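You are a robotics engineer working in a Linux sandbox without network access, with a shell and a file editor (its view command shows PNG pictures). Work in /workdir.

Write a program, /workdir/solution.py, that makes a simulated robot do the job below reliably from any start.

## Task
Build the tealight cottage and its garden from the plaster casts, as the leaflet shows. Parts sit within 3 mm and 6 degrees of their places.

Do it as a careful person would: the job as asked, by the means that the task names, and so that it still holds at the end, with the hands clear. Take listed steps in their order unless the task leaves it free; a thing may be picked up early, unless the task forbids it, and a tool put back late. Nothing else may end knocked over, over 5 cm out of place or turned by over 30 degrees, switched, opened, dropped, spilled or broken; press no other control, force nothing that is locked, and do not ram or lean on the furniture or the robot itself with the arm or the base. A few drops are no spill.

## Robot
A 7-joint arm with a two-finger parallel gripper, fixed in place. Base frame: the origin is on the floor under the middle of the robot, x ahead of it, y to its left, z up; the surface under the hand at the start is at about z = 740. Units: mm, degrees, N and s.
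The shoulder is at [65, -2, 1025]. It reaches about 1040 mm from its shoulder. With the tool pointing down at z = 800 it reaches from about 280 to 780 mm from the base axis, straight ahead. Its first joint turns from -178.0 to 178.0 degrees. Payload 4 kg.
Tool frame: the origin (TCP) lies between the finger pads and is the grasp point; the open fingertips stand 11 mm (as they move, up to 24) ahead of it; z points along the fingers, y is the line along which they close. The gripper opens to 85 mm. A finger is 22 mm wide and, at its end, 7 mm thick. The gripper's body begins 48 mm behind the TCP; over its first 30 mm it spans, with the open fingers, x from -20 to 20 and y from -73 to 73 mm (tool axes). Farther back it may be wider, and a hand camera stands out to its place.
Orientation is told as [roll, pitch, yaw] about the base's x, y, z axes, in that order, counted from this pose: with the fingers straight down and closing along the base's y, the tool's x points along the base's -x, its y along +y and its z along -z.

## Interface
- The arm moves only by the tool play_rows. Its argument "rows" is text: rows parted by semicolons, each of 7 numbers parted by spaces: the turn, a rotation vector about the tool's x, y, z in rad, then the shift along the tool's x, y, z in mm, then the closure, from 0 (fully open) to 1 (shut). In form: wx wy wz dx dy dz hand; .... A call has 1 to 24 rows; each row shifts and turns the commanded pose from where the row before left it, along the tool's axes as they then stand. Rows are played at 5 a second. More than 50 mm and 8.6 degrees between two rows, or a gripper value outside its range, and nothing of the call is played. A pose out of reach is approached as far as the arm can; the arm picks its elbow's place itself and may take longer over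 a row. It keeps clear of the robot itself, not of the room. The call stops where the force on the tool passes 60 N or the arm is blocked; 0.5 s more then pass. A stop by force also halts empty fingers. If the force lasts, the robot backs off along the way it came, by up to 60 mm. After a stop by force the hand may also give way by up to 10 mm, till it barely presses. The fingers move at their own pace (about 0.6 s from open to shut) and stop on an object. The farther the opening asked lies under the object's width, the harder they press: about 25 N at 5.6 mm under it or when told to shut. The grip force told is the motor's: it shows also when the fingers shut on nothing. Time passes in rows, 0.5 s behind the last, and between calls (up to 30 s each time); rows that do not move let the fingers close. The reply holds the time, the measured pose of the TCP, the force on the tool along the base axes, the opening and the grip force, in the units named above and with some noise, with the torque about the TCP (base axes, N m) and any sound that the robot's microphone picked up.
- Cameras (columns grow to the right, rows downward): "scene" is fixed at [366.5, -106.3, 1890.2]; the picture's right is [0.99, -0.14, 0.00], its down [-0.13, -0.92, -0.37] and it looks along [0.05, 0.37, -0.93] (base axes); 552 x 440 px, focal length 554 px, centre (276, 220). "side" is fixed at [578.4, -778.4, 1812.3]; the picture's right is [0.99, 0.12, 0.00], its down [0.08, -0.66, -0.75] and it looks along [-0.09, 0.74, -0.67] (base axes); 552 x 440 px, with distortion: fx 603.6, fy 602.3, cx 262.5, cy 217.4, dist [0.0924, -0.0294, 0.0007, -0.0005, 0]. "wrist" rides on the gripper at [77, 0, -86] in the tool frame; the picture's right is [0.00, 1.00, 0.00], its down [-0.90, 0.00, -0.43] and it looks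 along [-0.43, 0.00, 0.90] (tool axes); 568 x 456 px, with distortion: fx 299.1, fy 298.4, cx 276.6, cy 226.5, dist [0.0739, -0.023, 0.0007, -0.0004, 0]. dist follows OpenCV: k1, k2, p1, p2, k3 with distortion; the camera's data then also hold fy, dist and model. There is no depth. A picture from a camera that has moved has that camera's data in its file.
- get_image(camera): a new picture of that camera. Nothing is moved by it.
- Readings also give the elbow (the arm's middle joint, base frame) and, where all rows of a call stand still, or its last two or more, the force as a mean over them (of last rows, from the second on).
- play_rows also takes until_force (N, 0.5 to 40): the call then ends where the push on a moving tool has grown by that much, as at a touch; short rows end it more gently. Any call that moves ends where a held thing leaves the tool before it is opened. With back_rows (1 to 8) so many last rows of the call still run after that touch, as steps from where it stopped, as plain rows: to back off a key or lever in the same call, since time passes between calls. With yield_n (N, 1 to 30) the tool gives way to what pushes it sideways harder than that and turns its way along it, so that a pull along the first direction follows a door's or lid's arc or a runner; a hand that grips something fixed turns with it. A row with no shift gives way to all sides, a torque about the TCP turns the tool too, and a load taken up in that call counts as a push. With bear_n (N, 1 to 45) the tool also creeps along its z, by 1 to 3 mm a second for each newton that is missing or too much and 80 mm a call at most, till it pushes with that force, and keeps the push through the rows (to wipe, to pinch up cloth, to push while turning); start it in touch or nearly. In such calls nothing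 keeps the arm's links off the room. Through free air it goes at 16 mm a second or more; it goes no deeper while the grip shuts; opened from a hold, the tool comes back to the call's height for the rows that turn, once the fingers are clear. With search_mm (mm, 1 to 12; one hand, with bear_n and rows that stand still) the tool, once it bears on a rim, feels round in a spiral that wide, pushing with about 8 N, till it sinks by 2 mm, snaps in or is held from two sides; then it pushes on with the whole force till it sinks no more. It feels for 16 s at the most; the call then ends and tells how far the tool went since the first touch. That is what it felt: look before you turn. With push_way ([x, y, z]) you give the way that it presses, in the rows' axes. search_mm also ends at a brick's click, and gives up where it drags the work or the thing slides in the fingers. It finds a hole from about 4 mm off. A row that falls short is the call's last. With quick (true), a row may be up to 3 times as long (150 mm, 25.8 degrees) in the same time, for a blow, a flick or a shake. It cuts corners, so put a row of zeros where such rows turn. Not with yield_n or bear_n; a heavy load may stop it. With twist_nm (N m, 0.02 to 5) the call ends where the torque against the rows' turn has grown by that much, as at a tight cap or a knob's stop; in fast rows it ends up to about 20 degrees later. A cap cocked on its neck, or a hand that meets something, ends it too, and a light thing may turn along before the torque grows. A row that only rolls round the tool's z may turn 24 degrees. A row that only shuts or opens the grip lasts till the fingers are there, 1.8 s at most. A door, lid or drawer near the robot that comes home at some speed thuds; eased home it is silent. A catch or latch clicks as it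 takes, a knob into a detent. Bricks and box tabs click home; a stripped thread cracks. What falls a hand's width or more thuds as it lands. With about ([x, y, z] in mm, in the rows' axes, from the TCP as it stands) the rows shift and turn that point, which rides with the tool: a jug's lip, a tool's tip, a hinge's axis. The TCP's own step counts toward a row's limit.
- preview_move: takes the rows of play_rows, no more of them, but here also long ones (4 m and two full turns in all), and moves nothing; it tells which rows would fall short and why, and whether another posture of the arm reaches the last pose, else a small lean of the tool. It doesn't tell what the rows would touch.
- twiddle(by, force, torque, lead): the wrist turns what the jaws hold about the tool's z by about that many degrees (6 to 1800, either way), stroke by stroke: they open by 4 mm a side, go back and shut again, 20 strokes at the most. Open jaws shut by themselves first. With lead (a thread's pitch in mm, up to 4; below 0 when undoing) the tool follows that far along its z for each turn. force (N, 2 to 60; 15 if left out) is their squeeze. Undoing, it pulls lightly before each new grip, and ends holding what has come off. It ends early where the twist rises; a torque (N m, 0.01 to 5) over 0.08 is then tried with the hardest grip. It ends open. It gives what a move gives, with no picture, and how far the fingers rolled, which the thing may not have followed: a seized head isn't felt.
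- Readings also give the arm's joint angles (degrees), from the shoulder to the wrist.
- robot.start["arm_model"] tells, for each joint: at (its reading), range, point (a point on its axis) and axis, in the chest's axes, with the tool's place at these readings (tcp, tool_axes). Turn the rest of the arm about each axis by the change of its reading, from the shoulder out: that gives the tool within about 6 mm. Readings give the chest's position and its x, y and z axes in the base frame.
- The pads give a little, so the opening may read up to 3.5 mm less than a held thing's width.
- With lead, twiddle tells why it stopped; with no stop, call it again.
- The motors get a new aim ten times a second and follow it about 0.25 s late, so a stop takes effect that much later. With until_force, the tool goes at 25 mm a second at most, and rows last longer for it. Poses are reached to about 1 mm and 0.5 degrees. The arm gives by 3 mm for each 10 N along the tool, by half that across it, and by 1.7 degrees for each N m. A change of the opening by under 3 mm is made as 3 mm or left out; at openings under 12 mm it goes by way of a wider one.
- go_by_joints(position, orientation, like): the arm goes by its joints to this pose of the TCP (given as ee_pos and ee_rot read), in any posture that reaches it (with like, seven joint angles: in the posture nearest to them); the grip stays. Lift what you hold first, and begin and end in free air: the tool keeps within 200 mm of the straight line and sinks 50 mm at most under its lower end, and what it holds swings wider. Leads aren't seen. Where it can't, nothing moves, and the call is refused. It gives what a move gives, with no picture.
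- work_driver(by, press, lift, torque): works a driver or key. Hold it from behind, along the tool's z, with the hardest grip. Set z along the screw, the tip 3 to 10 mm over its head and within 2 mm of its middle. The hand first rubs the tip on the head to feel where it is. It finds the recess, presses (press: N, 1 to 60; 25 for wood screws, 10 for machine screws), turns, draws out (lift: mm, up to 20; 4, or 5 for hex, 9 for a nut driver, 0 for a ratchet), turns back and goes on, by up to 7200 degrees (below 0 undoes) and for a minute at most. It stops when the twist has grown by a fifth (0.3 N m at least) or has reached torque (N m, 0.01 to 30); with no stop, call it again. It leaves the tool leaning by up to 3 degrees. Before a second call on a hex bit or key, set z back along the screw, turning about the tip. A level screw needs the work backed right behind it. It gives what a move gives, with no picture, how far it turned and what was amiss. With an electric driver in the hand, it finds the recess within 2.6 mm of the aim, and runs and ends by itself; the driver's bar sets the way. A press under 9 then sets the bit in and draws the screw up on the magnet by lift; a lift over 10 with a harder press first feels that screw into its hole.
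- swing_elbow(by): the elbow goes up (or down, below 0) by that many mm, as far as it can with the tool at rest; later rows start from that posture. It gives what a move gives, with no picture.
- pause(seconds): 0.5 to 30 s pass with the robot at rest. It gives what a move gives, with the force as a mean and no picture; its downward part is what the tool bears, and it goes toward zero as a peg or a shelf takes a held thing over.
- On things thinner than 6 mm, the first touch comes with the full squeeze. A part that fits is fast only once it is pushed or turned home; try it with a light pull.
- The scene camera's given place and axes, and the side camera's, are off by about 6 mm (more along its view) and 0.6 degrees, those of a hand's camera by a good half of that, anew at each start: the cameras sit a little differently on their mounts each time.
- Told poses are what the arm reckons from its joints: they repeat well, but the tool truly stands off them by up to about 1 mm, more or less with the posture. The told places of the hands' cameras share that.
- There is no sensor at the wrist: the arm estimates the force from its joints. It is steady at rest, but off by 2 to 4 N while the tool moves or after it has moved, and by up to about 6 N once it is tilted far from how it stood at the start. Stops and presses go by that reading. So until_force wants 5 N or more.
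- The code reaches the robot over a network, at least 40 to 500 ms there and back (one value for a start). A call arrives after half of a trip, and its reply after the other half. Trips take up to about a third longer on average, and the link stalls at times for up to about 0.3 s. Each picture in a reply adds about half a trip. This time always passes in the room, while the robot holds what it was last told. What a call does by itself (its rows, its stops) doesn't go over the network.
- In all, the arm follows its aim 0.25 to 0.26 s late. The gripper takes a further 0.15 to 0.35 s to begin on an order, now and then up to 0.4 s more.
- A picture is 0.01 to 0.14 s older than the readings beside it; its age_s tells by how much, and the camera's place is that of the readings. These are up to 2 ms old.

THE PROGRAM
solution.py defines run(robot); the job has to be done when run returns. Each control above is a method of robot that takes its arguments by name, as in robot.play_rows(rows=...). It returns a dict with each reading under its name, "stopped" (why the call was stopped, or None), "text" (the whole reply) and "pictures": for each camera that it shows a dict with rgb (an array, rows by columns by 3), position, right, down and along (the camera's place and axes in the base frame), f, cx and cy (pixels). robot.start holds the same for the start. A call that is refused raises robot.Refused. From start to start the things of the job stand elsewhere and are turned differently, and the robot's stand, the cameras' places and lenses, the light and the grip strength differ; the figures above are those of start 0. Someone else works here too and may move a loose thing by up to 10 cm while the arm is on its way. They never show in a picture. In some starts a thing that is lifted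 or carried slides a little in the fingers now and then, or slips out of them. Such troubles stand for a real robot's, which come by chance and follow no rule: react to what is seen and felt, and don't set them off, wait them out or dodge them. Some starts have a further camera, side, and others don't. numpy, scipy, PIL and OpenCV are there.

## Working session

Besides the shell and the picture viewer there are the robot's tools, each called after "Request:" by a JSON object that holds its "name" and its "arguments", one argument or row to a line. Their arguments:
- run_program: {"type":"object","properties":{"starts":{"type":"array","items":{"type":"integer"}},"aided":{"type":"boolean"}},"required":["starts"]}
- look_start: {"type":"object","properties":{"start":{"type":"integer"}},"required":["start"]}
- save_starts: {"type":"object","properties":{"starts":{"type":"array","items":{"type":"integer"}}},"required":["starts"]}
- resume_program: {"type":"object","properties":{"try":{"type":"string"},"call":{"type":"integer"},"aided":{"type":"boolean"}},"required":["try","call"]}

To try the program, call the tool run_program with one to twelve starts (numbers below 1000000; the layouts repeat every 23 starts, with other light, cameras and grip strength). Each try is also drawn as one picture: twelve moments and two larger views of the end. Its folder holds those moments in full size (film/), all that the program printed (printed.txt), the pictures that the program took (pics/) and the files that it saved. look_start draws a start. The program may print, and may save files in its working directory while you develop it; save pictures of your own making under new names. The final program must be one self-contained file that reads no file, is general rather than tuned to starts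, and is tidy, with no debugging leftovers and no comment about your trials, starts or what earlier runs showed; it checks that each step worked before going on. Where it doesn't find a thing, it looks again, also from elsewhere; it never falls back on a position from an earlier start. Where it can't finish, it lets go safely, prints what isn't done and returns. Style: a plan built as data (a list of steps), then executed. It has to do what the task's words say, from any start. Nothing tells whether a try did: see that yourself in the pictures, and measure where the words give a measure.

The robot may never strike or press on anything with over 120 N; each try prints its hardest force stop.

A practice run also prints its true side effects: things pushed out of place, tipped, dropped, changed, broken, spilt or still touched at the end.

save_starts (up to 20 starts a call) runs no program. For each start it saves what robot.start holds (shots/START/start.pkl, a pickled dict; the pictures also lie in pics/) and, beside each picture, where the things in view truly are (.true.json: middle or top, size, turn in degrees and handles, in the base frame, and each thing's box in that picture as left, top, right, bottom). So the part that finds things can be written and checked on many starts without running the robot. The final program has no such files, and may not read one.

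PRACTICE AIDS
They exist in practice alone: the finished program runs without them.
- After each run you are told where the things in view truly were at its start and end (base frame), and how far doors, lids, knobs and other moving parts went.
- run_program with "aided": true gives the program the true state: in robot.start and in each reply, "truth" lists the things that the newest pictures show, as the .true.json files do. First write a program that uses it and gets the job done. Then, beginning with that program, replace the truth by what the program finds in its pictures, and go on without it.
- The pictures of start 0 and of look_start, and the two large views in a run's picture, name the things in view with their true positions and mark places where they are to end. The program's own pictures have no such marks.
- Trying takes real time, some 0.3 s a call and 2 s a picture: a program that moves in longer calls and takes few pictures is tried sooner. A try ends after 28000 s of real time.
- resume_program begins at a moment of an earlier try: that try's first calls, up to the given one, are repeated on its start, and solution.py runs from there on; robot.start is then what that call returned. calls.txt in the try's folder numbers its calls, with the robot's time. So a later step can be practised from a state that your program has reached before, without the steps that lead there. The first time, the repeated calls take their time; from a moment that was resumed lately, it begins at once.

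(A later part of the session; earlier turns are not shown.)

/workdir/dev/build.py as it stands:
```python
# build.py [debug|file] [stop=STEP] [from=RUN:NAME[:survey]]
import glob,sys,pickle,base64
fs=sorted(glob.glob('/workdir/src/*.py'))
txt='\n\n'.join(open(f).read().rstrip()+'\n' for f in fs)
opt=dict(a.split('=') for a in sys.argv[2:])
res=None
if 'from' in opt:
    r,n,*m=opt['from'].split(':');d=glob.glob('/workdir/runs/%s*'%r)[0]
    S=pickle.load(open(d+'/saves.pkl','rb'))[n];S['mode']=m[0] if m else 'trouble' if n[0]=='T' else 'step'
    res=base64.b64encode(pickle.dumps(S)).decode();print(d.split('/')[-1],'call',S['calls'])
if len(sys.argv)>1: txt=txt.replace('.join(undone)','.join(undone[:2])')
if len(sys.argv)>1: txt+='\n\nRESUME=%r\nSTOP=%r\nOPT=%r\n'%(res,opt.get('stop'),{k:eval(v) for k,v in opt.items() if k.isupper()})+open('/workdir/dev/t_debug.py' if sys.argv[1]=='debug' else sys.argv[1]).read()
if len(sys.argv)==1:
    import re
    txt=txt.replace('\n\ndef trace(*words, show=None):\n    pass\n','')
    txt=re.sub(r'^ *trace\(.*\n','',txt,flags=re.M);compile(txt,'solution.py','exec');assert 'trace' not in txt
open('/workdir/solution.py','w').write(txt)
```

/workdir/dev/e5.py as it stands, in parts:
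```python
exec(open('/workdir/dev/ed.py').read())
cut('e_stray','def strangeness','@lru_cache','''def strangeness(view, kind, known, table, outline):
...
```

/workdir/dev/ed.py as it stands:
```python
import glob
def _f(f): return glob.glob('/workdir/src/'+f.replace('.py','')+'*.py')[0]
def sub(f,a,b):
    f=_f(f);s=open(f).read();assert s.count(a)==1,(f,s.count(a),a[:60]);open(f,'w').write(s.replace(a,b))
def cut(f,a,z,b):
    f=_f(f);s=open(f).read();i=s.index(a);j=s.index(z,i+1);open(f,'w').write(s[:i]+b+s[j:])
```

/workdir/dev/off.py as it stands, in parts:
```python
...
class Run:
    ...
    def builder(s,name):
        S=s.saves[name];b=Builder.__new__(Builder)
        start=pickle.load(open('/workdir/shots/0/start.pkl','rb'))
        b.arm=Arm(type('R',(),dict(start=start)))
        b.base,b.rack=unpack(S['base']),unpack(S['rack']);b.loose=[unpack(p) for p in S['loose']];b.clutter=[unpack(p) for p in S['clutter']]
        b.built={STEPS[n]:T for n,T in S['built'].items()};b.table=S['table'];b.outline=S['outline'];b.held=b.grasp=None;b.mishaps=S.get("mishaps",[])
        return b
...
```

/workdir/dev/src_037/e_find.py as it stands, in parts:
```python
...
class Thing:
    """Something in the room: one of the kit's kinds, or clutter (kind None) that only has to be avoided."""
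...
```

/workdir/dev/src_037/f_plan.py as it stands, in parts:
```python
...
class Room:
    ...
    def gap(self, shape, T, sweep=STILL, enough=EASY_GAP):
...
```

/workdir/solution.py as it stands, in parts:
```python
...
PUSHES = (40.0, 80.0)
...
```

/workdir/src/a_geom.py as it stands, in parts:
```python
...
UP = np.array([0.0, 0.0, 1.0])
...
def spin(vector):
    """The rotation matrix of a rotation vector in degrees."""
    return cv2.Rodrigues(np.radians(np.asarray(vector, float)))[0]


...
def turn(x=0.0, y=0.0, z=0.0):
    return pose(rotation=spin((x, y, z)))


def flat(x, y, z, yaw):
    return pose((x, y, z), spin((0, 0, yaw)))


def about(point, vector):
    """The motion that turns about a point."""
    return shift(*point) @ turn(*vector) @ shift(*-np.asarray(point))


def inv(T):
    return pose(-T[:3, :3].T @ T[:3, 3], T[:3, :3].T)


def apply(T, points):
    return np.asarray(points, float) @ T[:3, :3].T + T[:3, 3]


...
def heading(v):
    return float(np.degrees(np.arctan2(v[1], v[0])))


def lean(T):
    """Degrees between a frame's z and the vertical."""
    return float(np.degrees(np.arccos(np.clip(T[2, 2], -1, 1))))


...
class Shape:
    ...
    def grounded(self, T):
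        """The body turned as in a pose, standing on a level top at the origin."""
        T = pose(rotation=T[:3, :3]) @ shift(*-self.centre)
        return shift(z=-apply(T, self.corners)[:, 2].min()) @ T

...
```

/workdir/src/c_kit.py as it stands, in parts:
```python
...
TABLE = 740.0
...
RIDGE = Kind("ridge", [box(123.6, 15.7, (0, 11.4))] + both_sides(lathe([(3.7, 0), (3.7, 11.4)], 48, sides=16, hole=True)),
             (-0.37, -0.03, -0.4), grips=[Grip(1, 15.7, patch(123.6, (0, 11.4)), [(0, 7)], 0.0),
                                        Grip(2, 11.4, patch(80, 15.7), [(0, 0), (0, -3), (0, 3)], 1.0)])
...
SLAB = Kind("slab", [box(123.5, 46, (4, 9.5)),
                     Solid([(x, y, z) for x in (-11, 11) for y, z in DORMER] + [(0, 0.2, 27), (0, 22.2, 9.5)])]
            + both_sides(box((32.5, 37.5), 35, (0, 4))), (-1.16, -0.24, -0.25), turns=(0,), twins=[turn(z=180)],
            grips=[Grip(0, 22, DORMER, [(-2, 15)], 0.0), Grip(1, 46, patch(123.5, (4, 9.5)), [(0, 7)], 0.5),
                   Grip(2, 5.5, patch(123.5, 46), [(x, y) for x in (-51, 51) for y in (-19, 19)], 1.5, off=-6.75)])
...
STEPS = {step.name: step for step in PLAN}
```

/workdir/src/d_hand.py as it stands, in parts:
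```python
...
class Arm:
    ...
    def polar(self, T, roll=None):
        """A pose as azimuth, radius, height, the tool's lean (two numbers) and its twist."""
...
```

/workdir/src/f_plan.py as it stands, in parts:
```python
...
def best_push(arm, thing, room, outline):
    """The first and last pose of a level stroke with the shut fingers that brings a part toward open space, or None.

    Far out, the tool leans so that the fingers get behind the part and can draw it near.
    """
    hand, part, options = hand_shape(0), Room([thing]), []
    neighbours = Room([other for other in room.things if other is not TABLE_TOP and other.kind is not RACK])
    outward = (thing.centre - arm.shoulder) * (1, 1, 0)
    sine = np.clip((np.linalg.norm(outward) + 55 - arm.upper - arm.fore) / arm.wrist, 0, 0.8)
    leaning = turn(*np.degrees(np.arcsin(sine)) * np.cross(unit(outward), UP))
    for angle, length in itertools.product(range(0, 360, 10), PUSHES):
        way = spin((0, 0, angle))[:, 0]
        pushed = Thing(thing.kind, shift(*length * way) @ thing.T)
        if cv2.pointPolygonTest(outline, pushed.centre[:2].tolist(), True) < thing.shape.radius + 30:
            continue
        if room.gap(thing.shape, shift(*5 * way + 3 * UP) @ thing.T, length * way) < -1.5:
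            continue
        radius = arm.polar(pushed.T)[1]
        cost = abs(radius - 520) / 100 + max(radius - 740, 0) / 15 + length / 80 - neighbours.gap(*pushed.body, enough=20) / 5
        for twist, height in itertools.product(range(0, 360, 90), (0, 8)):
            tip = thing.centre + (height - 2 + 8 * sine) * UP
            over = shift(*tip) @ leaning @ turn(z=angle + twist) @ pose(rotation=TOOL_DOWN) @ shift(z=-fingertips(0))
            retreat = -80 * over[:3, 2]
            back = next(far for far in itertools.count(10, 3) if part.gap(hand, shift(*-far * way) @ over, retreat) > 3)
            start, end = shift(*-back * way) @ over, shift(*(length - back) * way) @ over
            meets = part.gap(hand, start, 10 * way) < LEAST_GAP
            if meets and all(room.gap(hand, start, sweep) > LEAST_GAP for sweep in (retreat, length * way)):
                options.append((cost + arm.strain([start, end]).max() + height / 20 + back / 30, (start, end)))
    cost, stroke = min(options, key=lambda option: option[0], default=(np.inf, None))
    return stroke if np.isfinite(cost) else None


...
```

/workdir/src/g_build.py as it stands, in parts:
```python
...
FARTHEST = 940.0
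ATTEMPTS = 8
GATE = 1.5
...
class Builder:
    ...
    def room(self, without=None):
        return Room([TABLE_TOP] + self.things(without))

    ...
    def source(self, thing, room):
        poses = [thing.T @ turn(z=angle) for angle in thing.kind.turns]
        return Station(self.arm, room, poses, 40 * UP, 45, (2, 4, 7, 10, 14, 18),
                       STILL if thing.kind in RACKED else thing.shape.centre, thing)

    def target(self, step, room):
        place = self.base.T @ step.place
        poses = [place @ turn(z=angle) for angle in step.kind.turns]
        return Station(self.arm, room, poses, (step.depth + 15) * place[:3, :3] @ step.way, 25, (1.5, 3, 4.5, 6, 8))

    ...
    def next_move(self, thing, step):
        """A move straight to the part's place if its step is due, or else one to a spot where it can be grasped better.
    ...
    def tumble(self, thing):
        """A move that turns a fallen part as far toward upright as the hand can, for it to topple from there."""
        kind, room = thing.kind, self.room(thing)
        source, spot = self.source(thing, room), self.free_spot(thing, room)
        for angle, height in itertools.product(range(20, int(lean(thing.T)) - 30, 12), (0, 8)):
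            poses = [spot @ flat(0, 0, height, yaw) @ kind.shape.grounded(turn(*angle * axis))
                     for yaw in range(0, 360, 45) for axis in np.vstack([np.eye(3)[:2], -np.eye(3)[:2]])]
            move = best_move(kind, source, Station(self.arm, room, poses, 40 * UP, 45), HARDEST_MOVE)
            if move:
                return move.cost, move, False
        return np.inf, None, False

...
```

```bash
cd /workdir && grep -n "STEP ridge" -A400 runs/047_start57/trace.txt | grep -v "base \|miss\|elbow\|slot\|fallen" | cut -c1-150 | sed 's/stock \([0-9]*\).*\((.ridge[^)]*)\).*/stock \1 \2/' | head -90
```

```text
392:STEP ridge @520
394-[149/162] pin ridge 0.81 [65.] [-0.9  1.1 -0.  -0.   0.   0.3]
395-grasp False 5.1 15.7 lean 20 71 tips 0 70
396-[150/163] between 0.82 [-0.2  -0.23  0.05 -0.   -0.   -0.08] [-0.19 -1.17 -1.37  0.07  0.2   0.06]
397-opening 16.0 16.8 [ 0.8 -0.6  0.3]
398-[151/164] hold 0.84 [1.04 0.83 0.76] [0. 0. 0.] [ 0.09  0.08 -0.   -0.   -0.03  0.09]
400-[152/165] hold 0.73 [0.94 0.78 0.65] [0. 0. 0.] [ 0.25  0.   -0.09 -0.   -0.04  0.17]
401-down [ 0.39 -0.1  -2.51] [ 0.5 -1.2 -0.6]
402-DROPPED flip ridge
403-TROUBLE flipped T2 @545
419-stock 2 [('fence', 235.0, 458.0, 0), ('fence', 205.0, 431.0, 0), ('chimney pot', 638.0, -7.0, 0), ('slab', 616.0, 163.0, 0), ('slab', 518.0, 111.0
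420-[153/177] pin ridge 0.45 [-4.] [ 0.5  0.8  0.  -0.  -0.   0.1]
421-[154/177] pin ridge 0.46 [0.] [ 0.9  0.8  0.   0.  -0.   0.1]
422-[155/178] pin ridge 0.38 [-112.] [ 4.9 -1.7 -0.1  0.   0.  -0. ]
423-[156/178] pin ridge 0.33 [-117.] [ 1.2 -1.4 -0.1 -0.   0.  -0.4]
425-[157/179] pin ridge 0.33 [-138.] [ 1.4 -1.  -0.2 -0.   0.   0. ]
426-[158/179] pin ridge 0.36 [-127.] [ 1.4 -1.1 -0.2 -0.   0.  -0. ]
427-[159/180] pin ridge 0.35 [-162.] [ 1.2 -1.2 -0.3  0.  -0.  -0.1]
428-[160/180] pin ridge 0.36 [-155.] [ 1.2 -1.2 -0.3  0.  -0.  -0.1]
429-TROUBLE the ridge is not where it was T3 @591
445-[161/197] verify ridge 0.26 [ 0.26 -0.57  0.67 -0.35  0.32 -0.04] [-99.]
460-[162/201] found ridge 0.9 [697.7  61.9 747.9] [ 0. -1. -0.]
461-stock 4 [('fence', 235.0, 457.0, 0), ('fence', 205.0, 431.0, 0), ('chimney pot', 638.0, -8.0, 0), ('slab', 616.0, 164.0, 0), ('chimney pot', 678.0
462-TUMBLE
463-[163/202] pin ridge 0.68 [30.] [-0.   0.   0.4 -0.   0.1 -0. ]
465-[164/203] pin ridge 0.79 [111.] [-0.1 -0.  -0.2 -0.   0.  -0. ]
466-[165/204] pin ridge 0.74 [136.] [ 0. -0.  0. -0. -0. -0.]
467-grasp False 3.8 11.4 lean 0 46 tips 90 44
468-[166/205] between 0.57 [ 0.19 -0.01  0.23  0.    0.1  -0.01] [-0.62 -0.12 -0.35 -0.09 -0.02  0.31]
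469-opening 12.0 17.7 [ 0.8 -0.4 -0.5]
470-[167/206] hold 0.68 [0.9  0.76 0.74] [0. 0. 0.] [ 0.04 -0.02  0.    0.    0.08 -0.04]
471-[168/207] hold 0.68 [0.9  0.76 0.62] [0. 0. 0.] [ 0.06  0.01 -0.17 -0.01  0.22  0.01]
472-down [-0.31 -0.21 -1.68] [ 0.5 -1.9 -1.7]
473-TROUBLE no grasp suits it T4 @674
489-stock 2 [('fence', 236.0, 458.0, 0), ('fence', 205.0, 431.0, 0), ('chimney pot', 638.0, -7.0, 0), ('slab', 616.0, 163.0, 0), ('chimney pot', 678.0
490-[169/225] pin ridge 0.46 [-2.] [-0.3  0.6  0.   0.   0.  -0.1]
491-[170/225] pin ridge 0.46 [2.] [-2.7  0.6 -0.  -0.   0.  -0.1]
493-[171/226] pin ridge 0.44 [-7.] [ 1.   0.7  0.   0.   0.  -0.1]
494-[172/226] pin ridge 0.42 [-15.] [-0.8  0.7  0.   0.   0.  -0.1]
496-[173/227] pin ridge 0.39 [-39.] [ 0.7  0.3  0.2 -0.  -0.  -0.1]
497-[174/227] pin ridge 0.29 [-102.] [ 1.   1.  -0.2  0.  -0.  -0.1]
498-[175/228] pin ridge 0.37 [-72.] [-0.7  0.2  0.4 -0.  -0.  -0.1]
499-[176/228] pin ridge 0.3 [-132.] [-1.8  0.9 -0.1  0.   0.  -0.1]
500-TROUBLE the ridge is not where it was T5 @731
515-[177/242] verify ridge 0.25 [ 0.07  0.64  1.04  0.18  0.77 -0.66] [-103.]
530-[178/246] found ridge 0.91 [698.6  39.2 747.9] [ 0. -1. -0.]
531-stock 2 [('fence', 235.0, 458.0, 0), ('fence', 205.0, 431.0, 0), ('slab', 616.0, 162.0, 0), ('chimney pot', 640.0, -6.0, 0), ('slab', 518.0, 110.0
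532-TUMBLE
533-[179/247] pin ridge 0.73 [38.] [ 0.1  0.   0.4 -0.   0.  -0. ]
534-grasp False 3.8 11.4 lean 0 46 tips 90 44
535-[180/248] between 0.61 [-0.04 -0.02  0.05 -0.    0.1  -0.01] [ 0.58 -0.22 -0.64  0.33 -0.07  0.05]
536-opening 12.0 17.4 [ 0.5 -1.  -1.5]
537-[181/249] hold 0.63 [0.86 0.72 0.66] [0. 0. 0.] [ 0.03 -0.01  0.11  0.    0.2  -0.04]
539-[182/250] hold 0.69 [0.94 0.79 0.66] [0. 0. 0.] [ 0.09  0.04 -0.16 -0.01  0.22  0.03]
540-down [-0.13  0.09 -2.3 ] [ 0.1 -2.2 -0.9]
541-TROUBLE no grasp suits it T6 @803
557-[183/267] verify ridge 0.28 [-0.16 -0.67  1.1  -0.49  0.82 -0.22] [-90.]
572-[184/271] found ridge 0.9 [697.7  61.  747.9] [ 0. -1. -0.]
573-stock 4 [('fence', 235.0, 458.0, 0), ('fence', 205.0, 431.0, 0), ('slab', 616.0, 164.0, 0), ('chimney pot', 638.0, -8.0, 0), ('chimney pot', 678.0
574-TUMBLE
575-[185/272] pin ridge 0.67 [30.] [ 0.2  0.   0.3 -0.   0.3 -0. ]
577-[186/273] pin ridge 0.77 [104.] [-0.2 -0.  -0.1 -0.  -0.1  0. ]
578-[187/274] pin ridge 0.72 [127.] [ 0.  -0.   0.1 -0.  -0.  -0. ]
579-grasp False 3.8 11.4 lean 0 46 tips 90 44
580-[188/275] between 0.61 [-0.32 -0.01  0.22  0.    0.09 -0.  ] [ 0.58 -0.2  -0.05  0.13  0.2   0.19]
581-opening 12.0 16.9 [-0.3 -1.4  0. ]
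582-[189/276] hold 0.64 [0.87 0.68 0.63] [0. 0. 0.] [ 0.05  0.    0.    0.    0.01 -0.01]
583-[190/277] hold 0.67 [0.9  0.88 0.65] [0. 0. 0.] [ 0.11  0.   -0.14 -0.01  0.19 -0.01]
584-down [ 0.11  0.79 -2.59] [ 0.5 -2.1 -0.7]
585-TROUBLE no grasp suits it T7 @886
601-[191/297] verify ridge 0.28 [ 0.04  0.64  1.04  0.37  0.39 -0.92] [-84.]
616-[192/301] found ridge 0.9 [699.1  38.7 747.9] [-0.  1. -0.]
617-stock 3 [('fence', 236.0, 457.0, 0), ('fence', 205.0, 431.0, 0), ('chimney pot', 639.0, -7.0, 0), ('chimney pot', 677.0, 195.0, 0), ('slab', 615.0
618-TUMBLE
619-[193/302] pin ridge 0.72 [34.] [-0.   0.  -0.6 -0.  -0.1  0. ]
620-grasp False 3.9 11.4 lean 0 46 tips 90 44
621-[194/303] between 0.59 [0.   0.   0.4  0.   0.05 0.  ] [ 0.28  0.25 -0.46  0.12  0.06 -0.4 ]
622-opening 12.0 17.3 [-0.8 -4.3 -0.8]
623-[195/304] hold 0.64 [0.88 0.74 0.69] [0. 0. 0.] [-0.04  0.02 -0.18 -0.01  0.33 -0.  ]
624-[196/305] hold 0.72 [0.99 0.85 0.73] [0. 0. 0.] [-0.01  0.01  0.03  0.   -0.04 -0.02]
625-down [ 0.27  0.09 -2.5 ] [ 1.7 -0.2 -0.1]
626-TROUBLE no grasp suits it T8 @969
641-[197/319] verify ridge 0.27 [ 0.39  0.71  1.16  0.19  0.6  -0.62] [-94.]
656-[198/323] found ridge 0.87 [697.1  61.4 747.9] [ 0. -1. -0.]
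657-stock 2 [('fence', 235.0, 457.0, 0), ('fence', 205.0, 431.0, 0), ('chimney pot', 639.0, -7.0, 0), ('slab', 615.0, 163.0, 0), ('slab', 519.0, 109.0
658-TUMBLE
659-[199/324] pin ridge 0.73 [38.] [-0.1  0.   0.3  0.   0.1 -0. ]
660-grasp False 3.8 11.4 lean 0 46 tips 90 44
661-[200/325] between 0.58 [-0.07  0.03  0.04 -0.   -0.09 -0.01] [ 0.07  0.5  -0.12  0.03  0.25 -0.02]
662-opening 12.0 17.1 [ 1.2 -2.7 -0.8]
```

```bash
cd /workdir && cat src/e_stray.py; cat dev/off.py
```

```text
# ---------------------------------------------------------------- finding parts that have fallen

SEARCH_REACH = 130.0
DICE = np.random.default_rng(0)


def silhouette(view, hulls):
    """The pixels that some convex sets of points cover; what reaches behind the camera is cut off."""
    mask = np.zeros(view.rgb.shape[:2], np.uint8)
    for hull in hulls:
        local = apply(inv(view.T), hull)
        if local[:, 2].min() < 30 < local[:, 2].max():
            local = np.linspace(local[:, None], local[None], 30).reshape(-1, 3)
        if local[:, 2].max() > 30:
            paint(mask, [view.pixels(local[local[:, 2] >= 30])], 1)
    return mask > 0


def strangeness(view, kind, known, table, outline):
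    """Per pixel: 1 where something unknown has the colour of a kind, below 0 where the table, the base or the
    rack seems to lie bare, and 0 where it can't be told."""
    tint = tints(view.rgb) - table
    hidden = grown(~silhouette(view, [np.c_[outline[:, 0], np.full(len(outline), TABLE)]]), 8)
    marks = 1.0 * ((((tint - kind.tint) / TINT_SPREAD)[..., :2] ** 2).sum(-1) < 4)
    for thing in known:
        covered = silhouette(view, [apply(thing.T, solid.points) for solid in thing.shape.material])
        if thing.kind in (BASE, RACK) and covered.any():
            odd = tint - np.median(tint[covered], axis=0)
            marks[without_specks(covered & (odd[..., 0] > -0.07) & (np.abs(odd[..., 1]) < 0.1) & (odd[..., 2] < 0.3), 200)] = -0.3
            hidden |= grown(covered, 2) & grown(~covered, 2)
        else:
            hidden |= grown(covered, 2)
    marks[without_specks(is_table(tint), 200)] = -1
    marks[hidden] = np.minimum(marks[hidden], 0) / 3
    return cv2.GaussianBlur((marks * ~hand_mask(view)).astype(np.float32), (0, 0), 1.5)


@lru_cache(maxsize=None)
def skin(shape):
    """Points spread evenly over a shape's surface (about its centre), with their normals scaled to their areas."""
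    triangles = np.vstack([s.points[s.hull.simplices] for s in shape.material])
    normals = np.vstack([s.hull.equations[:, :3] for s in shape.material])
    areas = np.linalg.norm(np.cross(triangles[:, 1] - triangles[:, 0], triangles[:, 2] - triangles[:, 0]), axis=1) / 2
    picks = DICE.choice(len(areas), 4000, p=areas / areas.sum())
    points, normals = np.einsum("nk,nkd->nd", DICE.dirichlet([1, 1, 1], 4000), triangles[picks]), normals[picks]
    outer = ~np.any([s.depth(points + 0.1 * normals) > 0 for s in shape.material], axis=0)
    keys = np.c_[np.floor(points / np.sqrt(areas.sum() / 110)), np.round(normals)][outer]
    labels = np.unique(keys + 0.0, axis=0, return_inverse=True)[1].ravel()
    groups = labels == np.arange(labels.max() + 1)[:, None]
    return groups @ points[outer] / groups.sum(1)[:, None] - shape.centre, groups @ normals[outer] * areas.sum() / 4000


def cover(shape, centres, rotations, views, marks):
    """For many poses of a shape: the sum of the marks in its outlines and the outlines' area, in mm²."""
    points, normals = (a @ rotations.transpose(0, 2, 1) for a in skin(shape))
    points = points + centres[:, None]
    total = area = 0.0
    for view, mark in zip(views, marks):
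        pixels = view.project(points)
        shown = np.abs((normals * unit(view.eye - centres)[:, None]).sum(-1)) / 2
        total = total + (shown * view.sample(mark, pixels) * view.within(pixels)).sum(1)
        area = area + shown.sum(1)
    return total - 0.1 * area * np.maximum(TABLE - 1 - points[..., 2].min(1), 0), area


def edge_distances(view, mark):
    """How far each pixel lies from an edge of the marked area: a picture for each direction, one below the other."""
    near = grown(mark > 0.4, 4)
    return np.vstack([cv2.distanceTransform((~(near & (ridge > 0.25))).astype(np.uint8), cv2.DIST_L2, 3)
                      for ridge in np.split(view.ridges, DIRECTIONS)]).clip(0, 100)


def contour(shape, centres, rotations, views, distances, reach):
    """For many poses of a shape: how well its edges lie on those of the pictures, from 0 to 1."""
    points, tangents, n1, n2, crease = shape.marks
    some = np.linspace(0, len(points) - 1, min(len(points), int(240 - 160 * crease.mean()))).astype(int)
    points, tangents, n1, n2 = (a[some] @ rotations.transpose(0, 2, 1) for a in (points - shape.centre, tangents, n1, n2))
    points, met, shown = points + centres[:, None], 0.0, 1e-6
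    for view, distance in zip(views, distances):
        a, b = ((n * (view.eye - centres)[:, None]).sum(-1) > 0 for n in (n1, n2))
        poses, picks = np.nonzero((a != b) | a & crease[some] & (not shape.matt))
        pixels = view.project(points[poses, picks])
        way = view.project(points[poses, picks] + tangents[poses, picks]) - pixels
        weights = np.linalg.norm(way, axis=1) * view.within(pixels)
        x, y = np.clip(pixels + 0.5, 0, view.size - 1).astype(int).T
        layer = np.round(np.arctan2(-way[:, 0], way[:, 1]) / np.pi * DIRECTIONS).astype(int) % DIRECTIONS
        met = met + np.bincount(poses, weights / (1 + (distance[y + layer * view.size[1], x] / reach) ** 2), len(centres))
        shown = shown + np.bincount(poses, weights, len(centres))
    return met / shown


def likely_poses(shape, place, views, marks):
    """Poses about a place that fill the marks and meet their edges, found by a swarm of random climbs."""
    def merit(centres, rotations, reach):
        total, area = cover(shape, centres, rotations, views, marks)
        return total / (area + usual_area) + contour(shape, centres, rotations, views, distances, reach)

    usual_area = len(views) * np.linalg.norm(skin(shape)[1], axis=1).sum() / 4
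    distances = [edge_distances(view, mark) for view, mark in zip(views, marks)]
    steps = np.arange(-SEARCH_REACH, SEARCH_REACH, 4)
    cells = np.stack(np.meshgrid(place[0] + steps, place[1] + steps, TABLE + np.arange(3, 145, 4)), axis=-1)
    cells = cells.reshape(len(steps), -1, 3)
    shown = np.array([view.sample(mark, view.project(cells)) * view.within(view.project(cells))
                      for view, mark in zip(views, marks)])
    cells = cells[(shown.sum(0) > 1.2) & (shown.min(0) > -0.7)]
    if not len(cells):
        return []
    centres = cells[DICE.integers(len(cells), size=3000)]
    rotations = Rotation.from_quat(DICE.normal(size=(3000, 4))).as_matrix()
    for count, rounds, stride, reach in ((3000, 2, 0.4, 8), (1000, 10, 0.25, 6), (350, 25, 0.14, 4), (100, 40, 0.06, 2.5)):
        merits = merit(centres, rotations, reach)
        best = np.argsort(-merits)[:count]
        centres, rotations, merits = centres[best], rotations[best], merits[best]
        for _ in range(rounds):
            moves = DICE.normal(size=(count, 6)) * DICE.uniform(0, stride, (count, 1))
            trial = centres + moves[:, :3] * shape.radius * 0.6, Rotation.from_rotvec(moves[:, 3:]).as_matrix() @ rotations
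            new = merit(*trial, reach)
            better = new > merits
            centres[better], rotations[better], merits[better] = trial[0][better], trial[1][better], new[better]
    poses = []
    for k in np.argsort(-merits):
        T = pose(centres[k], rotations[k]) @ shift(*-shape.centre)
        if all(cKDTree(apply(other, shape.corners)).query(apply(T, shape.corners))[0].max() > 3.5 for other in poses):
            poses.append(T)
    return poses[:12]


def settled(shape, T, known):
    """A pose, brought to rest on the table, the base or the rack where it nearly does so."""
    normals = Solid(shape.corners).planes[:, :3] @ T[:3, :3].T
    down = normals[normals[:, 2].argmin()]
    if down[2] < -np.cos(max(np.radians(2.5), 1.5 / shape.radius)):
        T = about(apply(T, shape.centre), np.degrees(np.cross(UP, down))) @ T
    tops = [thing.top for thing in known if thing.kind in (BASE, RACK) and thing.underlies(apply(T, shape.centre))]
    gap = min(apply(T, shape.corners)[:, 2].min() - np.r_[TABLE, tops], key=abs)
    return shift(z=-gap * (abs(gap) < 1.7)) @ T


def right_way_round(thing, views, others):
    """Settles what a part's outline leaves open. A wall's shutters tell which wall it is and where its top is."""
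    def turned(angle):
        return thing.T @ about(thing.shape.centre, (0, angle, 0))

    if thing.kind.turns is ROUND:
        return Thing(thing.kind, thing.T @ turn(z=heading(thing.T[2])))
    if thing.kind is RIDGE and lean(thing.T) > 90:
        return Thing(RIDGE, turned(180))
    if thing.kind is SIDE_WALL:
        readings = [Thing(SIDE_WALL, turned(angle)) for angle in (0, 90, 180, 270)]
    elif thing.kind.shutters:
        readings = [Thing(kind, turned(angle)) for kind in (DOOR_WALL, WINDOW_WALL) for angle in (0, 180)]
    else:
        return thing
    trace("blue", [round(paintwork(wall, wall.kind.shutters, views, others)[:, 0].mean(), 2) for wall in readings])
    return max(readings, key=lambda wall: paintwork(wall, wall.kind.shutters, views, others)[:, 0].mean())


def find_fallen(kind, place, views, known, table, outline):
    """Searches close pictures of a place for a part in any pose. Returns it, or None."""
    marks = [strangeness(view, kind, known, table, outline) for view in views]
    others, fits = [thing.body for thing in known if thing.kind], []
    for T in likely_poses(kind.shape, place, views, marks):
        fit = locate(kind, T, views, [4, 4, 4, 8, 8, 8], others, (7, 5, 3, 2, 2))
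        total, area = cover(kind.shape, apply(fit.T, [kind.shape.centre]), fit.T[None, :3, :3], views, marks)
        trace("fallen", kind.name, round(fit.support, 2), round(fit.evidence), (total / area).round(2), apply(fit.T, kind.shape.centre).round(1), fit.T[2, :3].round(2))
        if total[0] > 0.1 * area[0] and fit.support > 0.55:
            fits.append(fit)
    if not fits:
        return None
    best = locate(kind, settled(kind.shape, surest(fits).T, known), views, [2, 2, 0, 0, 0, 3], others, (4, 2.5, 2))
    trace("found", kind.name, round(best.support, 2), apply(best.T, kind.shape.centre).round(1), best.T[2, :3].round(2), show=(views[-1], kind.shape, best.T, others))
    return right_way_round(Thing(kind, best.T), views, others)
import pickle,numpy as np,sys,glob,time,os
exec('\n'.join(open(f).read() for f in sorted(glob.glob('/workdir/src/*.py'))))
np.set_printoptions(precision=2,suppress=True,linewidth=200,legacy='1.25')
PARTS = [TEALIGHT, POST, GABLE, RIDGE, SLAB, POT, FIR] + RACKED
KINDS={k.name:k for k in PARTS+[BASE,RACK]}
def unpack(p): return p and (Thing(KINDS[p[0]],p[1]) if p[0] else Thing(None,p[1],Shape([Solid(p[2])])))
class Run:
    def __init__(s,r):
        s.d=r if os.path.isdir(r) else glob.glob('/workdir/runs/%s*'%r)[0]
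        s.log,s.K=pickle.load(open(s.d+'/log.pkl','rb'));s.shows,s.corr=pickle.load(open(s.d+'/shows.pkl','rb'))
        s.saves=pickle.load(open(s.d+'/saves.pkl','rb'))
        s.tools=[l[2]@inv(CAMERA_MOUNT) for l in s.log]
    def view(s,i):
        _,rgb,told,op=s.log[i]
        p=dict(s.K,rgb=cv2.imdecode(rgb,1),position=told[:3,3],right=told[:3,0],down=told[:3,1],along=told[:3,2])
        v=View(p,s.corr);v.tool=s.tools[i];v.opening=op;v.screens=[(finger_screen(int(round(op))),v.tool)];return v
    def sweeps(s):
        hi=[abs(T[2,3]-1050)<3 and abs(180-lean(T)-25.5)<2 for T in s.tools];out=[]
        for k,g in itertools.groupby(range(len(hi)),lambda i:hi[i]):
            g=list(g)
            if k and len(g)>4: out.append(g)
        return out
    def builder(s,name):
        S=s.saves[name];b=Builder.__new__(Builder)
        start=pickle.load(open('/workdir/shots/0/start.pkl','rb'))
        b.arm=Arm(type('R',(),dict(start=start)))
        b.base,b.rack=unpack(S['base']),unpack(S['rack']);b.loose=[unpack(p) for p in S['loose']];b.clutter=[unpack(p) for p in S['clutter']]
        b.built={STEPS[n]:T for n,T in S['built'].items()};b.table=S['table'];b.outline=S['outline'];b.held=b.grasp=None;b.mishaps=S.get("mishaps",[])
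        return b
def tile(ims,n,f='/workdir/view/a.png'):
    rows=[]
    for i in range(0,len(ims),n):
        q=ims[i:i+n];h=max(x.shape[0] for x in q);rows.append(np.hstack([cv2.copyMakeBorder(x,0,h-x.shape[0],0,2,0) for x in q]))
    w=max(x.shape[1] for x in rows)
    cv2.imwrite(f,np.vstack([cv2.copyMakeBorder(x,0,2,0,w-x.shape[1],0) for x in rows]))
def chart_im(ch,things=()):
    im=np.zeros(ch.bare.shape+(3,),'uint8');im[(np.array(ch.layers)>0).any(0)]=(90,90,90);im[ch.bare]=(120,70,30)
    for th in things:
        for s in th.shape.material: cv2.polylines(im,[cv2.convexHull(ch.cells(apply(th.T,s.points)).round().astype('int32'))],True,(0,255,255) if th.kind else (0,0,255))
    x,y,w,h=cv2.boundingRect(ch.top);return im[y:y+h,x:x+w][::-1]
```

```bash
cd /workdir && for s in 1 109 22 5; do echo == $s; grep -n "STEP front slab" -A900 runs/047_start$s/trace.txt | grep "TUMBLE\|PUSH\|found\|TROUBLE\|grasp \|ROOM" | cut -c1-120; done; cat dev/x21.py
```

```text
== 1
549-grasp False 5.9 46 lean 50 47 tips 0 97
557-TROUBLE flipped T3 @784
585-TROUBLE the slab is not where it was T4 @839
615-[247/264] found slab 0.92 [506.4 114.4 750.8] [ 0.   -0.61 -0.79]
617-PUSH [477. 104. 773.] [515. 118. 773.]
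619-TROUBLE no grasp suits it T5 @916
644-TROUBLE the slab is not where it was T6 @963
675-[257/303] found slab 0.92 [536.8 124.5 750.7] [ 0.   0.6 -0.8]
677-PUSH [508. 114. 773.] [545. 128. 773.]
678-TROUBLE no grasp suits it T7 @1027
703-TROUBLE the slab is not where it was T8 @1089
734-[267/348] found slab 0.92 [566.5 135.1 750.7] [ 0.   0.6 -0.8]
736-PUSH [596. 146. 773.] [558. 132. 773.]
737-TROUBLE no grasp suits it T9 @1148
768-[269/370] found slab 0.93 [533.1 123.6 750.7] [-0.   0.6 -0.8]
770-PUSH [504. 113. 773.] [542. 127. 773.]
771-TROUBLE no grasp suits it T10 @1211
== 109
468-grasp False 5.7 46 lean 50 47 tips 0 97
476-TROUBLE flipped T3 @713
502-TROUBLE the slab is not where it was T4 @764
532-[205/234] found slab 0.87 [257.7 461.  750.7] [ 0.   0.6 -0.8]
534-PUSH [238. 437. 773.] [264. 468. 773.]
535-TROUBLE no grasp suits it T5 @829
561-TROUBLE the slab is not where it was T6 @878
591-[215/272] found slab 0.87 [278.2 482.6 750.7] [-0.   0.6 -0.8]
593-PUSH [298. 506. 773.] [272. 476. 773.]
594-TROUBLE no grasp suits it T7 @937
623-[217/296] found slab 0.88 [254.7 455.3 750.7] [-0.   0.6 -0.8]
625-PUSH [235. 432. 773.] [260. 462. 773.]
626-TROUBLE no grasp suits it T8 @1002
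656-[219/316] found slab 0.89 [274.5 478.7 750.7] [-0.   0.6 -0.8]
658-PUSH [255. 455. 773.] [280. 486. 773.]
659-TROUBLE no grasp suits it T9 @1060
683-TROUBLE the slab is not where it was T10 @1108
== 22
521-grasp False 5.7 46 lean 40 57 tips 0 97
528-TROUBLE flipped T3 @735
555-TROUBLE the slab is not where it was T4 @793
585-[225/266] found slab 0.88 [181.5 546.3 750.7] [-0.   0.6 -0.8]
587-PUSH [176. 577. 773.] [183. 537. 773.]
588-TROUBLE no grasp suits it T5 @868
613-TROUBLE the slab is not where it was T6 @917
644-[235/308] found slab 0.87 [185.1 509.8 750.7] [-0.   0.6 -0.8]
646-PUSH [190. 479. 773.] [184. 519. 773.]
647-TROUBLE no grasp suits it T7 @985
676-[237/336] found slab 0.82 [181.5 540.1 750.7] [-0.   0.6 -0.8]
678-PUSH [176. 571. 773.] [183. 531. 773.]
680-TROUBLE no grasp suits it T8 @1059
710-[239/357] found slab 0.9 [185.7 503.6 750.7] [-0.   0.6 -0.8]
712-PUSH [196. 474. 773.] [183. 512. 773.]
713-TROUBLE no grasp suits it T9 @1118
739-TROUBLE the slab is not where it was T10 @1174
== 5
577-grasp False 5.6 46 lean 40 57 tips 0 97
584-TROUBLE flipped T3 @764
611-TROUBLE the slab is not where it was T4 @821
642-[233/274] found slab 0.83 [603.  189.  750.8] [-0.   -0.61 -0.79]
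689-[235/303] found slab 0.84 [602.9 189.  750.8] [-0.   -0.61 -0.79]
691-PUSH [633. 184. 781.] [594. 191. 781.]
692-TROUBLE no grasp suits it T5 @949
718-TROUBLE the slab is not where it was T6 @1004
749-[245/342] found slab 0.84 [573.7 190.8 750.7] [ 0.   0.6 -0.8]
780-[247/363] found slab 0.85 [573.7 191.  750.8] [-0.   -0.61 -0.79]
782-PUSH [545. 180. 773.] [582. 194. 773.]
783-TROUBLE no grasp suits it T7 @1109
809-TROUBLE the slab is not where it was T8 @1164
841-[257/402] found slab 0.85 [608.  203.1 750.8] [-0.   -0.61 -0.79]
843-PUSH [637. 214. 773.] [600. 200. 773.]
845-TROUBLE no grasp suits it T9 @1220
876-[259/423] found slab 0.84 [578.5 193.2 750.8] [-0.   -0.61 -0.79]
878-PUSH [549. 183. 773.] [587. 196. 773.]
879-TROUBLE no grasp suits it T10 @1282
exec(open('/workdir/dev/off.py').read())
R=Run('038_start57')
names=sys.argv[1:] or ['tealight','front left post','window wall','left wall','left gable','ridge','back slab','left chimney pot','left fence','left fir']
rng=np.random.default_rng(1)
for name in names:
    b=R.builder(name);step=STEPS[name];kind=step.kind
    b.clutter=[]
    poses=[]
    for q in Rotation.random(300,random_state=1).as_matrix():
        T=pose(rotation=q)
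        for _ in range(4): T=kind.shape.lying(T)
        key=np.abs(T[2,:3]) if kind.turns is not ROUND else np.array([0,0,0.]);key[2]=T[2,2]
        if kind is SLAB or kind is POST: key[1]=T[2,1]*(kind is SLAB)
        if kind is POST: key[0]=0
        for p in poses:
            if np.linalg.norm(p[0]-key)<0.12: p[2]+=1;break
        else: poses.append([key,T,1])
    print(name)
    for key,T,n in sorted(poses,key=lambda p:-p[2]):
        if n<4: continue
        out=[]
        for yaw in (10,55,100):
            t=Thing(kind,flat(680,60,TABLE,yaw)@T);chain=[]
            for k in range(4):
                b.loose=[t];c,m,f=b.next_move(t,step)
                if not m:
                    t0=time.time();c,m,f=b.tumble(t)
                    chain.append('T%d h%d w%d L%d/%d %.1f (%.0fs)'%(lean(m.target),apply(m.target,kind.shape.corners)[:,2].min()-TABLE+.1,m.grasp.width,180-lean(m.source@m.grasp.tool),180-lean(m.target@m.grasp.tool),c,time.time()-t0) if m else '--');break
                chain.append('%.1f%s'%(c,'D' if f else 'R%d'%lean(m.target)))
                if f: break
                t=Thing(kind,m.target)
            out.append('>'.join(chain))
        print('  ',key.round(2),n,' | '.join(out),flush=True)
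```

```bash
cd /workdir && cat > dev/x26.py <<'E'
exec(open('/workdir/dev/off.py').read())
R=Run('047_start109');b=R.builder('T5');b.clutter=[];b.loose=[]
t0=[t for t in R.builder('T5').loose if t.kind is SLAB][0]
print(t0.T[2,:3],b.arm.polar(t0.T)[:2],heading(t0.T[:3,1]))
for yaw in range(0,360,30):
    t=Thing(SLAB,about(t0.centre,yaw*UP)@t0.T);b.loose=[t]
    c,m,f=b.next_move(t,STEPS['front slab']);s='move' if m else ''
    t1=time.time()
    if not m: c,m,f=b.tumble(t)
    print(yaw,s,m and 'T%d h%d w%d L%d/%d %.1f'%(lean(m.target),apply(m.target,SLAB.shape.corners)[:,2].min()-TABLE+.1,m.grasp.width,180-lean(m.source@m.grasp.tool),180-lean(m.target@m.grasp.tool),c),round(time.time()-t1),flush=True)
E
python3 dev/x26.py
```

```text
[ 0.   0.6 -0.8] [ 66.99 493.56] 54.65240240044963
0  None 5
30  None 6
60  T32 h0 w5 L55/60 6.1 0
90  T32 h0 w5 L53/58 5.8 0
120  T32 h0 w5 L52/58 6.7 1
150  T32 h0 w5 L55/60 7.9 1
180  None 4
210  None 7
240  T32 h0 w5 L55/60 7.1 1
270  T32 h0 w5 L52/58 6.2 1
300  T32 h0 w5 L52/58 6.1 1
330  T32 h0 w5 L55/60 6.6 1
```

```bash
cd /workdir && python3 - <<'E'
exec(open('dev/ed.py').read())
sub('f_plan','''    Far out, the tool leans so that the fingers get behind the part and can draw it near.
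''','''    Far out, the tool leans so that the fingers get behind the part and can draw it near. A part that
    lies near and free already is pushed off its middle, which turns it.
''')
sub('f_plan','''    for angle, length in itertools.product(range(0, 360, 10), PUSHES):
''','''    aside = 0.6 * thing.shape.radius * (sine == 0 and neighbours.gap(*thing.body, enough=30) > 25)
    for angle, length in itertools.product(range(0, 360, 10), PUSHES[bool(aside):]):
''')
sub('f_plan','''tip = thing.centre + (height - 2 + 8 * sine) * UP''','''tip = thing.centre + aside * np.cross(UP, way) + (height - 2 + 8 * sine) * UP''')
sub('g_build','range(20, int(lean(thing.T)) - 30, 12), (0, 8))','range(20, int(lean(thing.T)) - 30, 12), (0, 3, 5, 8))')
sub('g_build','ATTEMPTS = 8','ATTEMPTS = 12')
E
cat > dev/x27.py <<'E'
exec(open('/workdir/dev/off.py').read())
for r in ('047_start109','047_start1','047_start22','047_start5'):
    R=Run(r);b=R.builder('T5')
    t=[t for t in b.loose if t.kind is SLAB and lean(t.T)>90][0];t1=time.time()
    s=best_push(b.arm,t,b.room(t),b.outline)
    print(r,b.arm.polar(t.T)[:2],s and [apply(inv(t.T),T[:3,3]) for T in s],time.time()-t1)
R=Run('047_start57');b=R.builder('T4');t=[t for t in b.loose if t.kind is RIDGE]
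b=R.builder('T3');print(t)
for yaw in range(0,180,30):
    T=flat(697,62,TABLE,yaw)@RIDGE.shape.grounded(turn(x=90));t=Thing(RIDGE,T);b.loose=[x for x in b.loose if x.kind is not RIDGE]+[t]
    c,m,f=b.tumble(t)
    print(yaw,m and 'T%d h%d w%d L%d/%d %.1f'%(lean(m.target),apply(m.target,RIDGE.shape.corners)[:,2].min()-TABLE+.1,m.grasp.width,180-lean(m.source@m.grasp.tool),180-lean(m.target@m.grasp.tool),c))
E
python3 dev/x27.py
```

```text
047_start109 [ 66.99 493.56] [array([ 20.96, -15.04, -25.42]), array([77.87, 29.85,  8.44])] 0.7533824443817139
047_start1 [ 14.17 452.67] [array([-21.37,  14.52, -25.4 ]), array([-77.63, -30.6 ,   9.23])] 0.49591636657714844
047_start22 [ 77.25 551.7 ] [array([-19.76,  42.1 ,  17.68]), array([-78.52,  -1.24, -15.01])] 0.9115643501281738Traceback (most recent call last):
  File "/workdir/dev/x27.py", line 4, in <module>
    t=[t for t in b.loose if t.kind is SLAB and lean(t.T)>90][0];t1=time.time()
      ~~~~~~~~~~~~~~~~~~~~~~~~~~~~~~~~~~~~~~~~~~~~~~~~~~~~~~~^^^
IndexError: list index out of range
```

```bash
cd /workdir && python3 - <<'E'
exec(open('dev/ed.py').read())
cut('f_plan','    aside = 0.6 * thing','        pushed = Thing','''    free = sine == 0 and neighbours.gap(*thing.body, enough=30) > 25
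    for angle, length in itertools.product(range(0, 360, 10), PUSHES[-1:] if free else PUSHES):
        way, across, _ = spin((0, 0, angle)).T
        aside = 0.3 * np.ptp(apply(thing.T, thing.shape.corners) @ across) * free
''')
sub('f_plan','thing.centre + aside * np.cross(UP, way) +','thing.centre + aside * across +')
sub('f_plan','+ height / 20 + back / 30, (start, end))','+ height / 20 + back / 30 - aside / 3, (start, end))')
E
sed -i "s/,'047_start5')/)/" dev/x27.py; python3 dev/x27.py; grep -n "def best_push" -A36 src/f_plan.py
```

```text
047_start109 [ 66.99 493.56] [array([ 25.49, -15.82, -26.01]), array([59.74, 41.9 , 17.53])] 1.1863892078399658
047_start1 [ 14.17 452.67] [array([-29.69,   3.9 , -27.33]), array([-63.11, -53.76,  16.92])] 0.7690114974975586
047_start22 [ 77.25 551.7 ] [array([-19.57,  41.19,  16.99]), array([-68.01,  -9.64, -21.35])] 1.3873281478881836
[]
0 T44 h5 w11 L0/46 5.0
30 T44 h5 w11 L0/46 5.0
60 T44 h0 w11 L50/57 7.1
90 T44 h0 w11 L50/57 5.6
120 T44 h0 w11 L50/57 5.6
150 T44 h5 w11 L0/46 5.0
179:def best_push(arm, thing, room, outline):
180-    """The first and last pose of a level stroke with the shut fingers that brings a part toward open space, or None.
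181-
182-    Far out, the tool leans so that the fingers get behind the part and can draw it near. A part that
183-    lies near and free already is pushed off its middle, which turns it.
184-    """
185-    hand, part, options = hand_shape(0), Room([thing]), []
186-    neighbours = Room([other for other in room.things if other is not TABLE_TOP and other.kind is not RACK])
187-    outward = (thing.centre - arm.shoulder) * (1, 1, 0)
188-    sine = np.clip((np.linalg.norm(outward) + 55 - arm.upper - arm.fore) / arm.wrist, 0, 0.8)
189-    leaning = turn(*np.degrees(np.arcsin(sine)) * np.cross(unit(outward), UP))
190-    free = sine == 0 and neighbours.gap(*thing.body, enough=30) > 25
191-    for angle, length in itertools.product(range(0, 360, 10), PUSHES[-1:] if free else PUSHES):
192-        way, across, _ = spin((0, 0, angle)).T
193-        aside = 0.3 * np.ptp(apply(thing.T, thing.shape.corners) @ across) * free
194-        pushed = Thing(thing.kind, shift(*length * way) @ thing.T)
195-        if cv2.pointPolygonTest(outline, pushed.centre[:2].tolist(), True) < thing.shape.radius + 30:
196-            continue
197-        if room.gap(thing.shape, shift(*5 * way + 3 * UP) @ thing.T, length * way) < -1.5:
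198-            continue
199-        radius = arm.polar(pushed.T)[1]
200-        cost = abs(radius - 520) / 100 + max(radius - 740, 0) / 15 + length / 80 - neighbours.gap(*pushed.body, enough=20) / 5
201-        for twist, height in itertools.product(range(0, 360, 90), (0, 8)):
202-            tip = thing.centre + aside * across + (height - 2 + 8 * sine) * UP
203-            over = shift(*tip) @ leaning @ turn(z=angle + twist) @ pose(rotation=TOOL_DOWN) @ shift(z=-fingertips(0))
204-            retreat = -80 * over[:3, 2]
205-            back = next(far for far in itertools.count(10, 3) if part.gap(hand, shift(*-far * way) @ over, retreat) > 3)
206-            start, end = shift(*-back * way) @ over, shift(*(length - back) * way) @ over
207-            meets = part.gap(hand, start, 10 * way) < LEAST_GAP
208-            if meets and all(room.gap(hand, start, sweep) > LEAST_GAP for sweep in (retreat, length * way)):
209-                options.append((cost + arm.strain([start, end]).max() + height / 20 + back / 30 - aside / 3, (start, end)))
210-    cost, stroke = min(options, key=lambda option: option[0], default=(np.inf, None))
211-    return stroke if np.isfinite(cost) else None
212-
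213-
214-def clear_way(path, bodies, room, margin):
215-    """Whether bodies that ride on the tool keep a margin all along a path."""
```

```bash
cd /workdir && python3 dev/build.py debug from=047_start57:T3 stop=ridge
```

```text
047_start57 call 591
```

Request:
{"name": "resume_program", "arguments": {
  "try": "047_start57",
  "call": 591
}}

```text
start 57: the program ran to its end; ended at 3464 s after 930 calls; force stops 0; side effects: none; picture: runs/049_start57/film.png
truly, at the start (base frame, mm): garden base middle [427.0, 324.0, 748.0], turned 149.0 degrees; battery tealight middle [747.0, 104.0, 757.0], turned 111.0 degrees; corner post middle [400.0, 597.0, 776.0], turned -130.0 degrees; corner post middle [501.0, 456.0, 776.0], turned 0.0 degrees; corner post middle [259.0, 648.0, 776.0], turned -175.0 degrees; corner post middle [518.0, 551.0, 776.0], turned 61.0 degrees; picket fence middle [204.0, 432.0, 764.0], turned -49.0 degrees; picket fence middle [235.0, 458.0, 764.0], turned -49.0 degrees; side wall middle [265.0, 484.0, 776.0], turned -49.0 degrees; side wall middle [295.0, 510.0, 776.0], turned -49.0 degrees; door wall middle [326.0, 536.0, 776.0], turned -49.0 degrees; window wall middle [356.0, 562.0, 776.0], turned -49.0 degrees; cottage gable middle [106.0, 695.0, 770.0], turned -173.0 degrees; roof slab middle [517.0, 111.0, 754.0], turned -69.0 degrees; chimney pot middle [637.0, -6.0, 752.0], turned 110.0 degrees; potted fir middle [676.0, 330.0, 769.0], turned -35.0 degrees
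truly, at the end (base frame, mm): garden base middle [427.0, 324.0, 748.0], turned 149.0 degrees; battery tealight middle [415.0, 305.0, 767.0], turned 110.0 degrees; corner post middle [357.0, 301.0, 783.0], turned -31.0 degrees; corner post middle [473.0, 307.0, 783.0], turned 149.0 degrees; corner post middle [390.0, 356.0, 783.0], turned -121.0 degrees; corner post middle [440.0, 252.0, 783.0], turned 60.0 degrees; picket fence middle [204.0, 432.0, 764.0], turned -49.0 degrees; picket fence middle [235.0, 458.0, 764.0], turned -49.0 degrees; side wall middle [374.0, 329.0, 784.0], turned -120.0 degrees; side wall middle [456.0, 280.0, 784.0], turned -121.0 degrees; door wall middle [432.0, 331.0, 784.0], turned -31.0 degrees; window wall middle [399.0, 277.0, 784.0], turned -30.0 degrees; cottage gable middle [457.0, 280.0, 842.0], turned 150.0 degrees; roof slab middle [517.0, 111.0, 754.0], turned -69.0 degrees; chimney pot middle [637.0, -6.0, 752.0], turned 110.0 degrees; potted fir middle [676.0, 330.0, 769.0], turned -35.0 degrees
ridge: no grasp suits it.
ridge: the ridge is not where it was.
ridge: no grasp suits it.
ridge: no grasp suits it.
ridge: no grasp suits it.
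ridge: no grasp suits it.
ridge: no grasp suits it.
ridge: no grasp suits it.
ridge: no grasp suits it.
ridge: no grasp suits it.
ridge: no grasp suits it.
ridge: no grasp suits it.
Stopping: the ridge could not be set.
Not done: ridge, back slab.
built 11 N 23.3 presses 0
```

```bash
cd /workdir; grep "TUMBLE\|PUSH\|found\|TROUBLE\|grasp \|ROOM\|down\|verify" runs/049_start57/trace.txt | cut -c1-120; python3 dev/build.py debug from=047_start109:T4 stop="front slab"
```

```text
[0/13] verify ridge 0.28 [ 0.23  0.85  0.87  0.    0.09 -0.53] [-90.]
[1/17] found ridge 0.92 [697.6  61.8 747.9] [0. 1. 0.]
TUMBLE
grasp False 4.9 11.4 lean 0 46 tips 90 44
down [-0.28 -0.41 -2.56] [ 1.3  0.9 -0.8]
TROUBLE no grasp suits it T0 @668
TROUBLE the ridge is not where it was T1 @719
[16/61] verify ridge 0.3 [ 0.02  1.08  0.07 -0.15 -0.03  0.14] [-84.]
[17/65] found ridge 0.92 [698.5  38.7 747.9] [-0. -1.  0.]
TUMBLE
grasp False 4.9 11.4 lean 0 46 tips 90 44
down [ 0.44 -0.13 -2.  ] [ 0.  -1.4  0.8]
TROUBLE no grasp suits it T2 @802
[22/83] verify ridge 0.27 [ 0.26  0.76  0.91  0.25 -0.18 -0.45] [-93.]
[23/87] found ridge 0.94 [698.   60.6 747.9] [0. 1. 0.]
TUMBLE
grasp False 4.9 11.4 lean 0 46 tips 90 44
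down [-0.22 -0.19 -2.26] [ 0.8 -1.8 -1. ]
TROUBLE no grasp suits it T3 @877
[30/110] verify ridge 0.29 [ 0.42 -0.84  1.44 -0.79  0.12 -0.09] [-82.]
[31/114] found ridge 0.89 [698.9  38.6 747.9] [-0. -1.  0.]
TUMBLE
grasp False 5.0 11.4 lean 0 46 tips 90 44
down [-0.22 -0.05 -2.35] [ 1.1 -1.3 -2.4]
TROUBLE no grasp suits it T4 @956
[36/138] verify ridge 0.29 [-0.02  0.09  2.78 -0.1   0.86 -0.45] [-82.]
[37/142] found ridge 0.9 [696.1  61.7 747.9] [-0.  1. -0.]
TUMBLE
grasp False 4.9 11.4 lean 0 46 tips 90 44
down [-0.13  0.37 -2.54] [-1.8 -1.6  1.1]
TROUBLE no grasp suits it T5 @1040
[42/160] verify ridge 0.33 [ 0.2  -0.2   3.02 -0.49  0.59 -0.49] [-62.]
[43/164] found ridge 0.89 [698.7  39.7 747.9] [-0. -1.  0.]
TUMBLE
grasp False 5.1 11.4 lean 0 46 tips 90 44
down [-0.3  -0.34 -2.33] [ 1.4 -1.4  0.1]
TROUBLE no grasp suits it T6 @1113
[48/185] verify ridge 0.23 [ 0.4  -0.6   0.54 -0.    0.31 -0.04] [-113.]
[49/189] found ridge 0.89 [695.8  62.  747.9] [ 0. -1. -0.]
TUMBLE
grasp False 4.9 11.4 lean 0 46 tips 90 44
down [ 0.1   0.35 -3.2 ] [ 0.9 -1.9 -1.1]
TROUBLE no grasp suits it T7 @1196
[56/215] verify ridge 0.29 [ 0.1  -0.82  1.25 -0.57 -0.06 -0.18] [-88.]
[57/219] found ridge 0.89 [699.4  41.1 747.9] [0. 1. 0.]
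TUMBLE
grasp False 5.1 11.4 lean 0 46 tips 90 44
down [-0.54 -0.05 -2.18] [ 1.4 -0.1 -3. ]
TROUBLE no grasp suits it T8 @1280
[62/237] verify ridge 0.26 [ 0.42  0.62  0.13  0.09  0.86 -0.78] [-93.]
[63/241] found ridge 0.89 [695.6  63.7 747.9] [0. 1. 0.]
TUMBLE
grasp False 4.9 11.4 lean 0 46 tips 90 44
down [ 0.65 -0.88 -2.68] [ 1.1 -3.5 -1. ]
TROUBLE no grasp suits it T9 @1353
[68/262] verify ridge 0.32 [ 0.17  0.07  2.75 -0.42  1.13 -0.45] [-72.]
[69/266] found ridge 0.92 [699.8  41.  747.9] [-0.  1. -0.]
TUMBLE
grasp False 5.1 11.4 lean 0 46 tips 90 44
down [-0.01  0.08 -1.85] [ 2.9 -0.5 -0.8]
TROUBLE no grasp suits it T10 @1435
[76/292] verify ridge 0.23 [ 0.37  0.48  0.43  0.23  0.39 -0.86] [-110.]
[77/296] found ridge 0.88 [696.   63.4 747.9] [0. 1. 0.]
TUMBLE
grasp False 4.9 11.4 lean 0 46 tips 90 44
down [ 0.42  0.41 -1.71] [ 1.6 -2.8 -0.8]
TROUBLE no grasp suits it T11 @1517
047_start109 call 764
```

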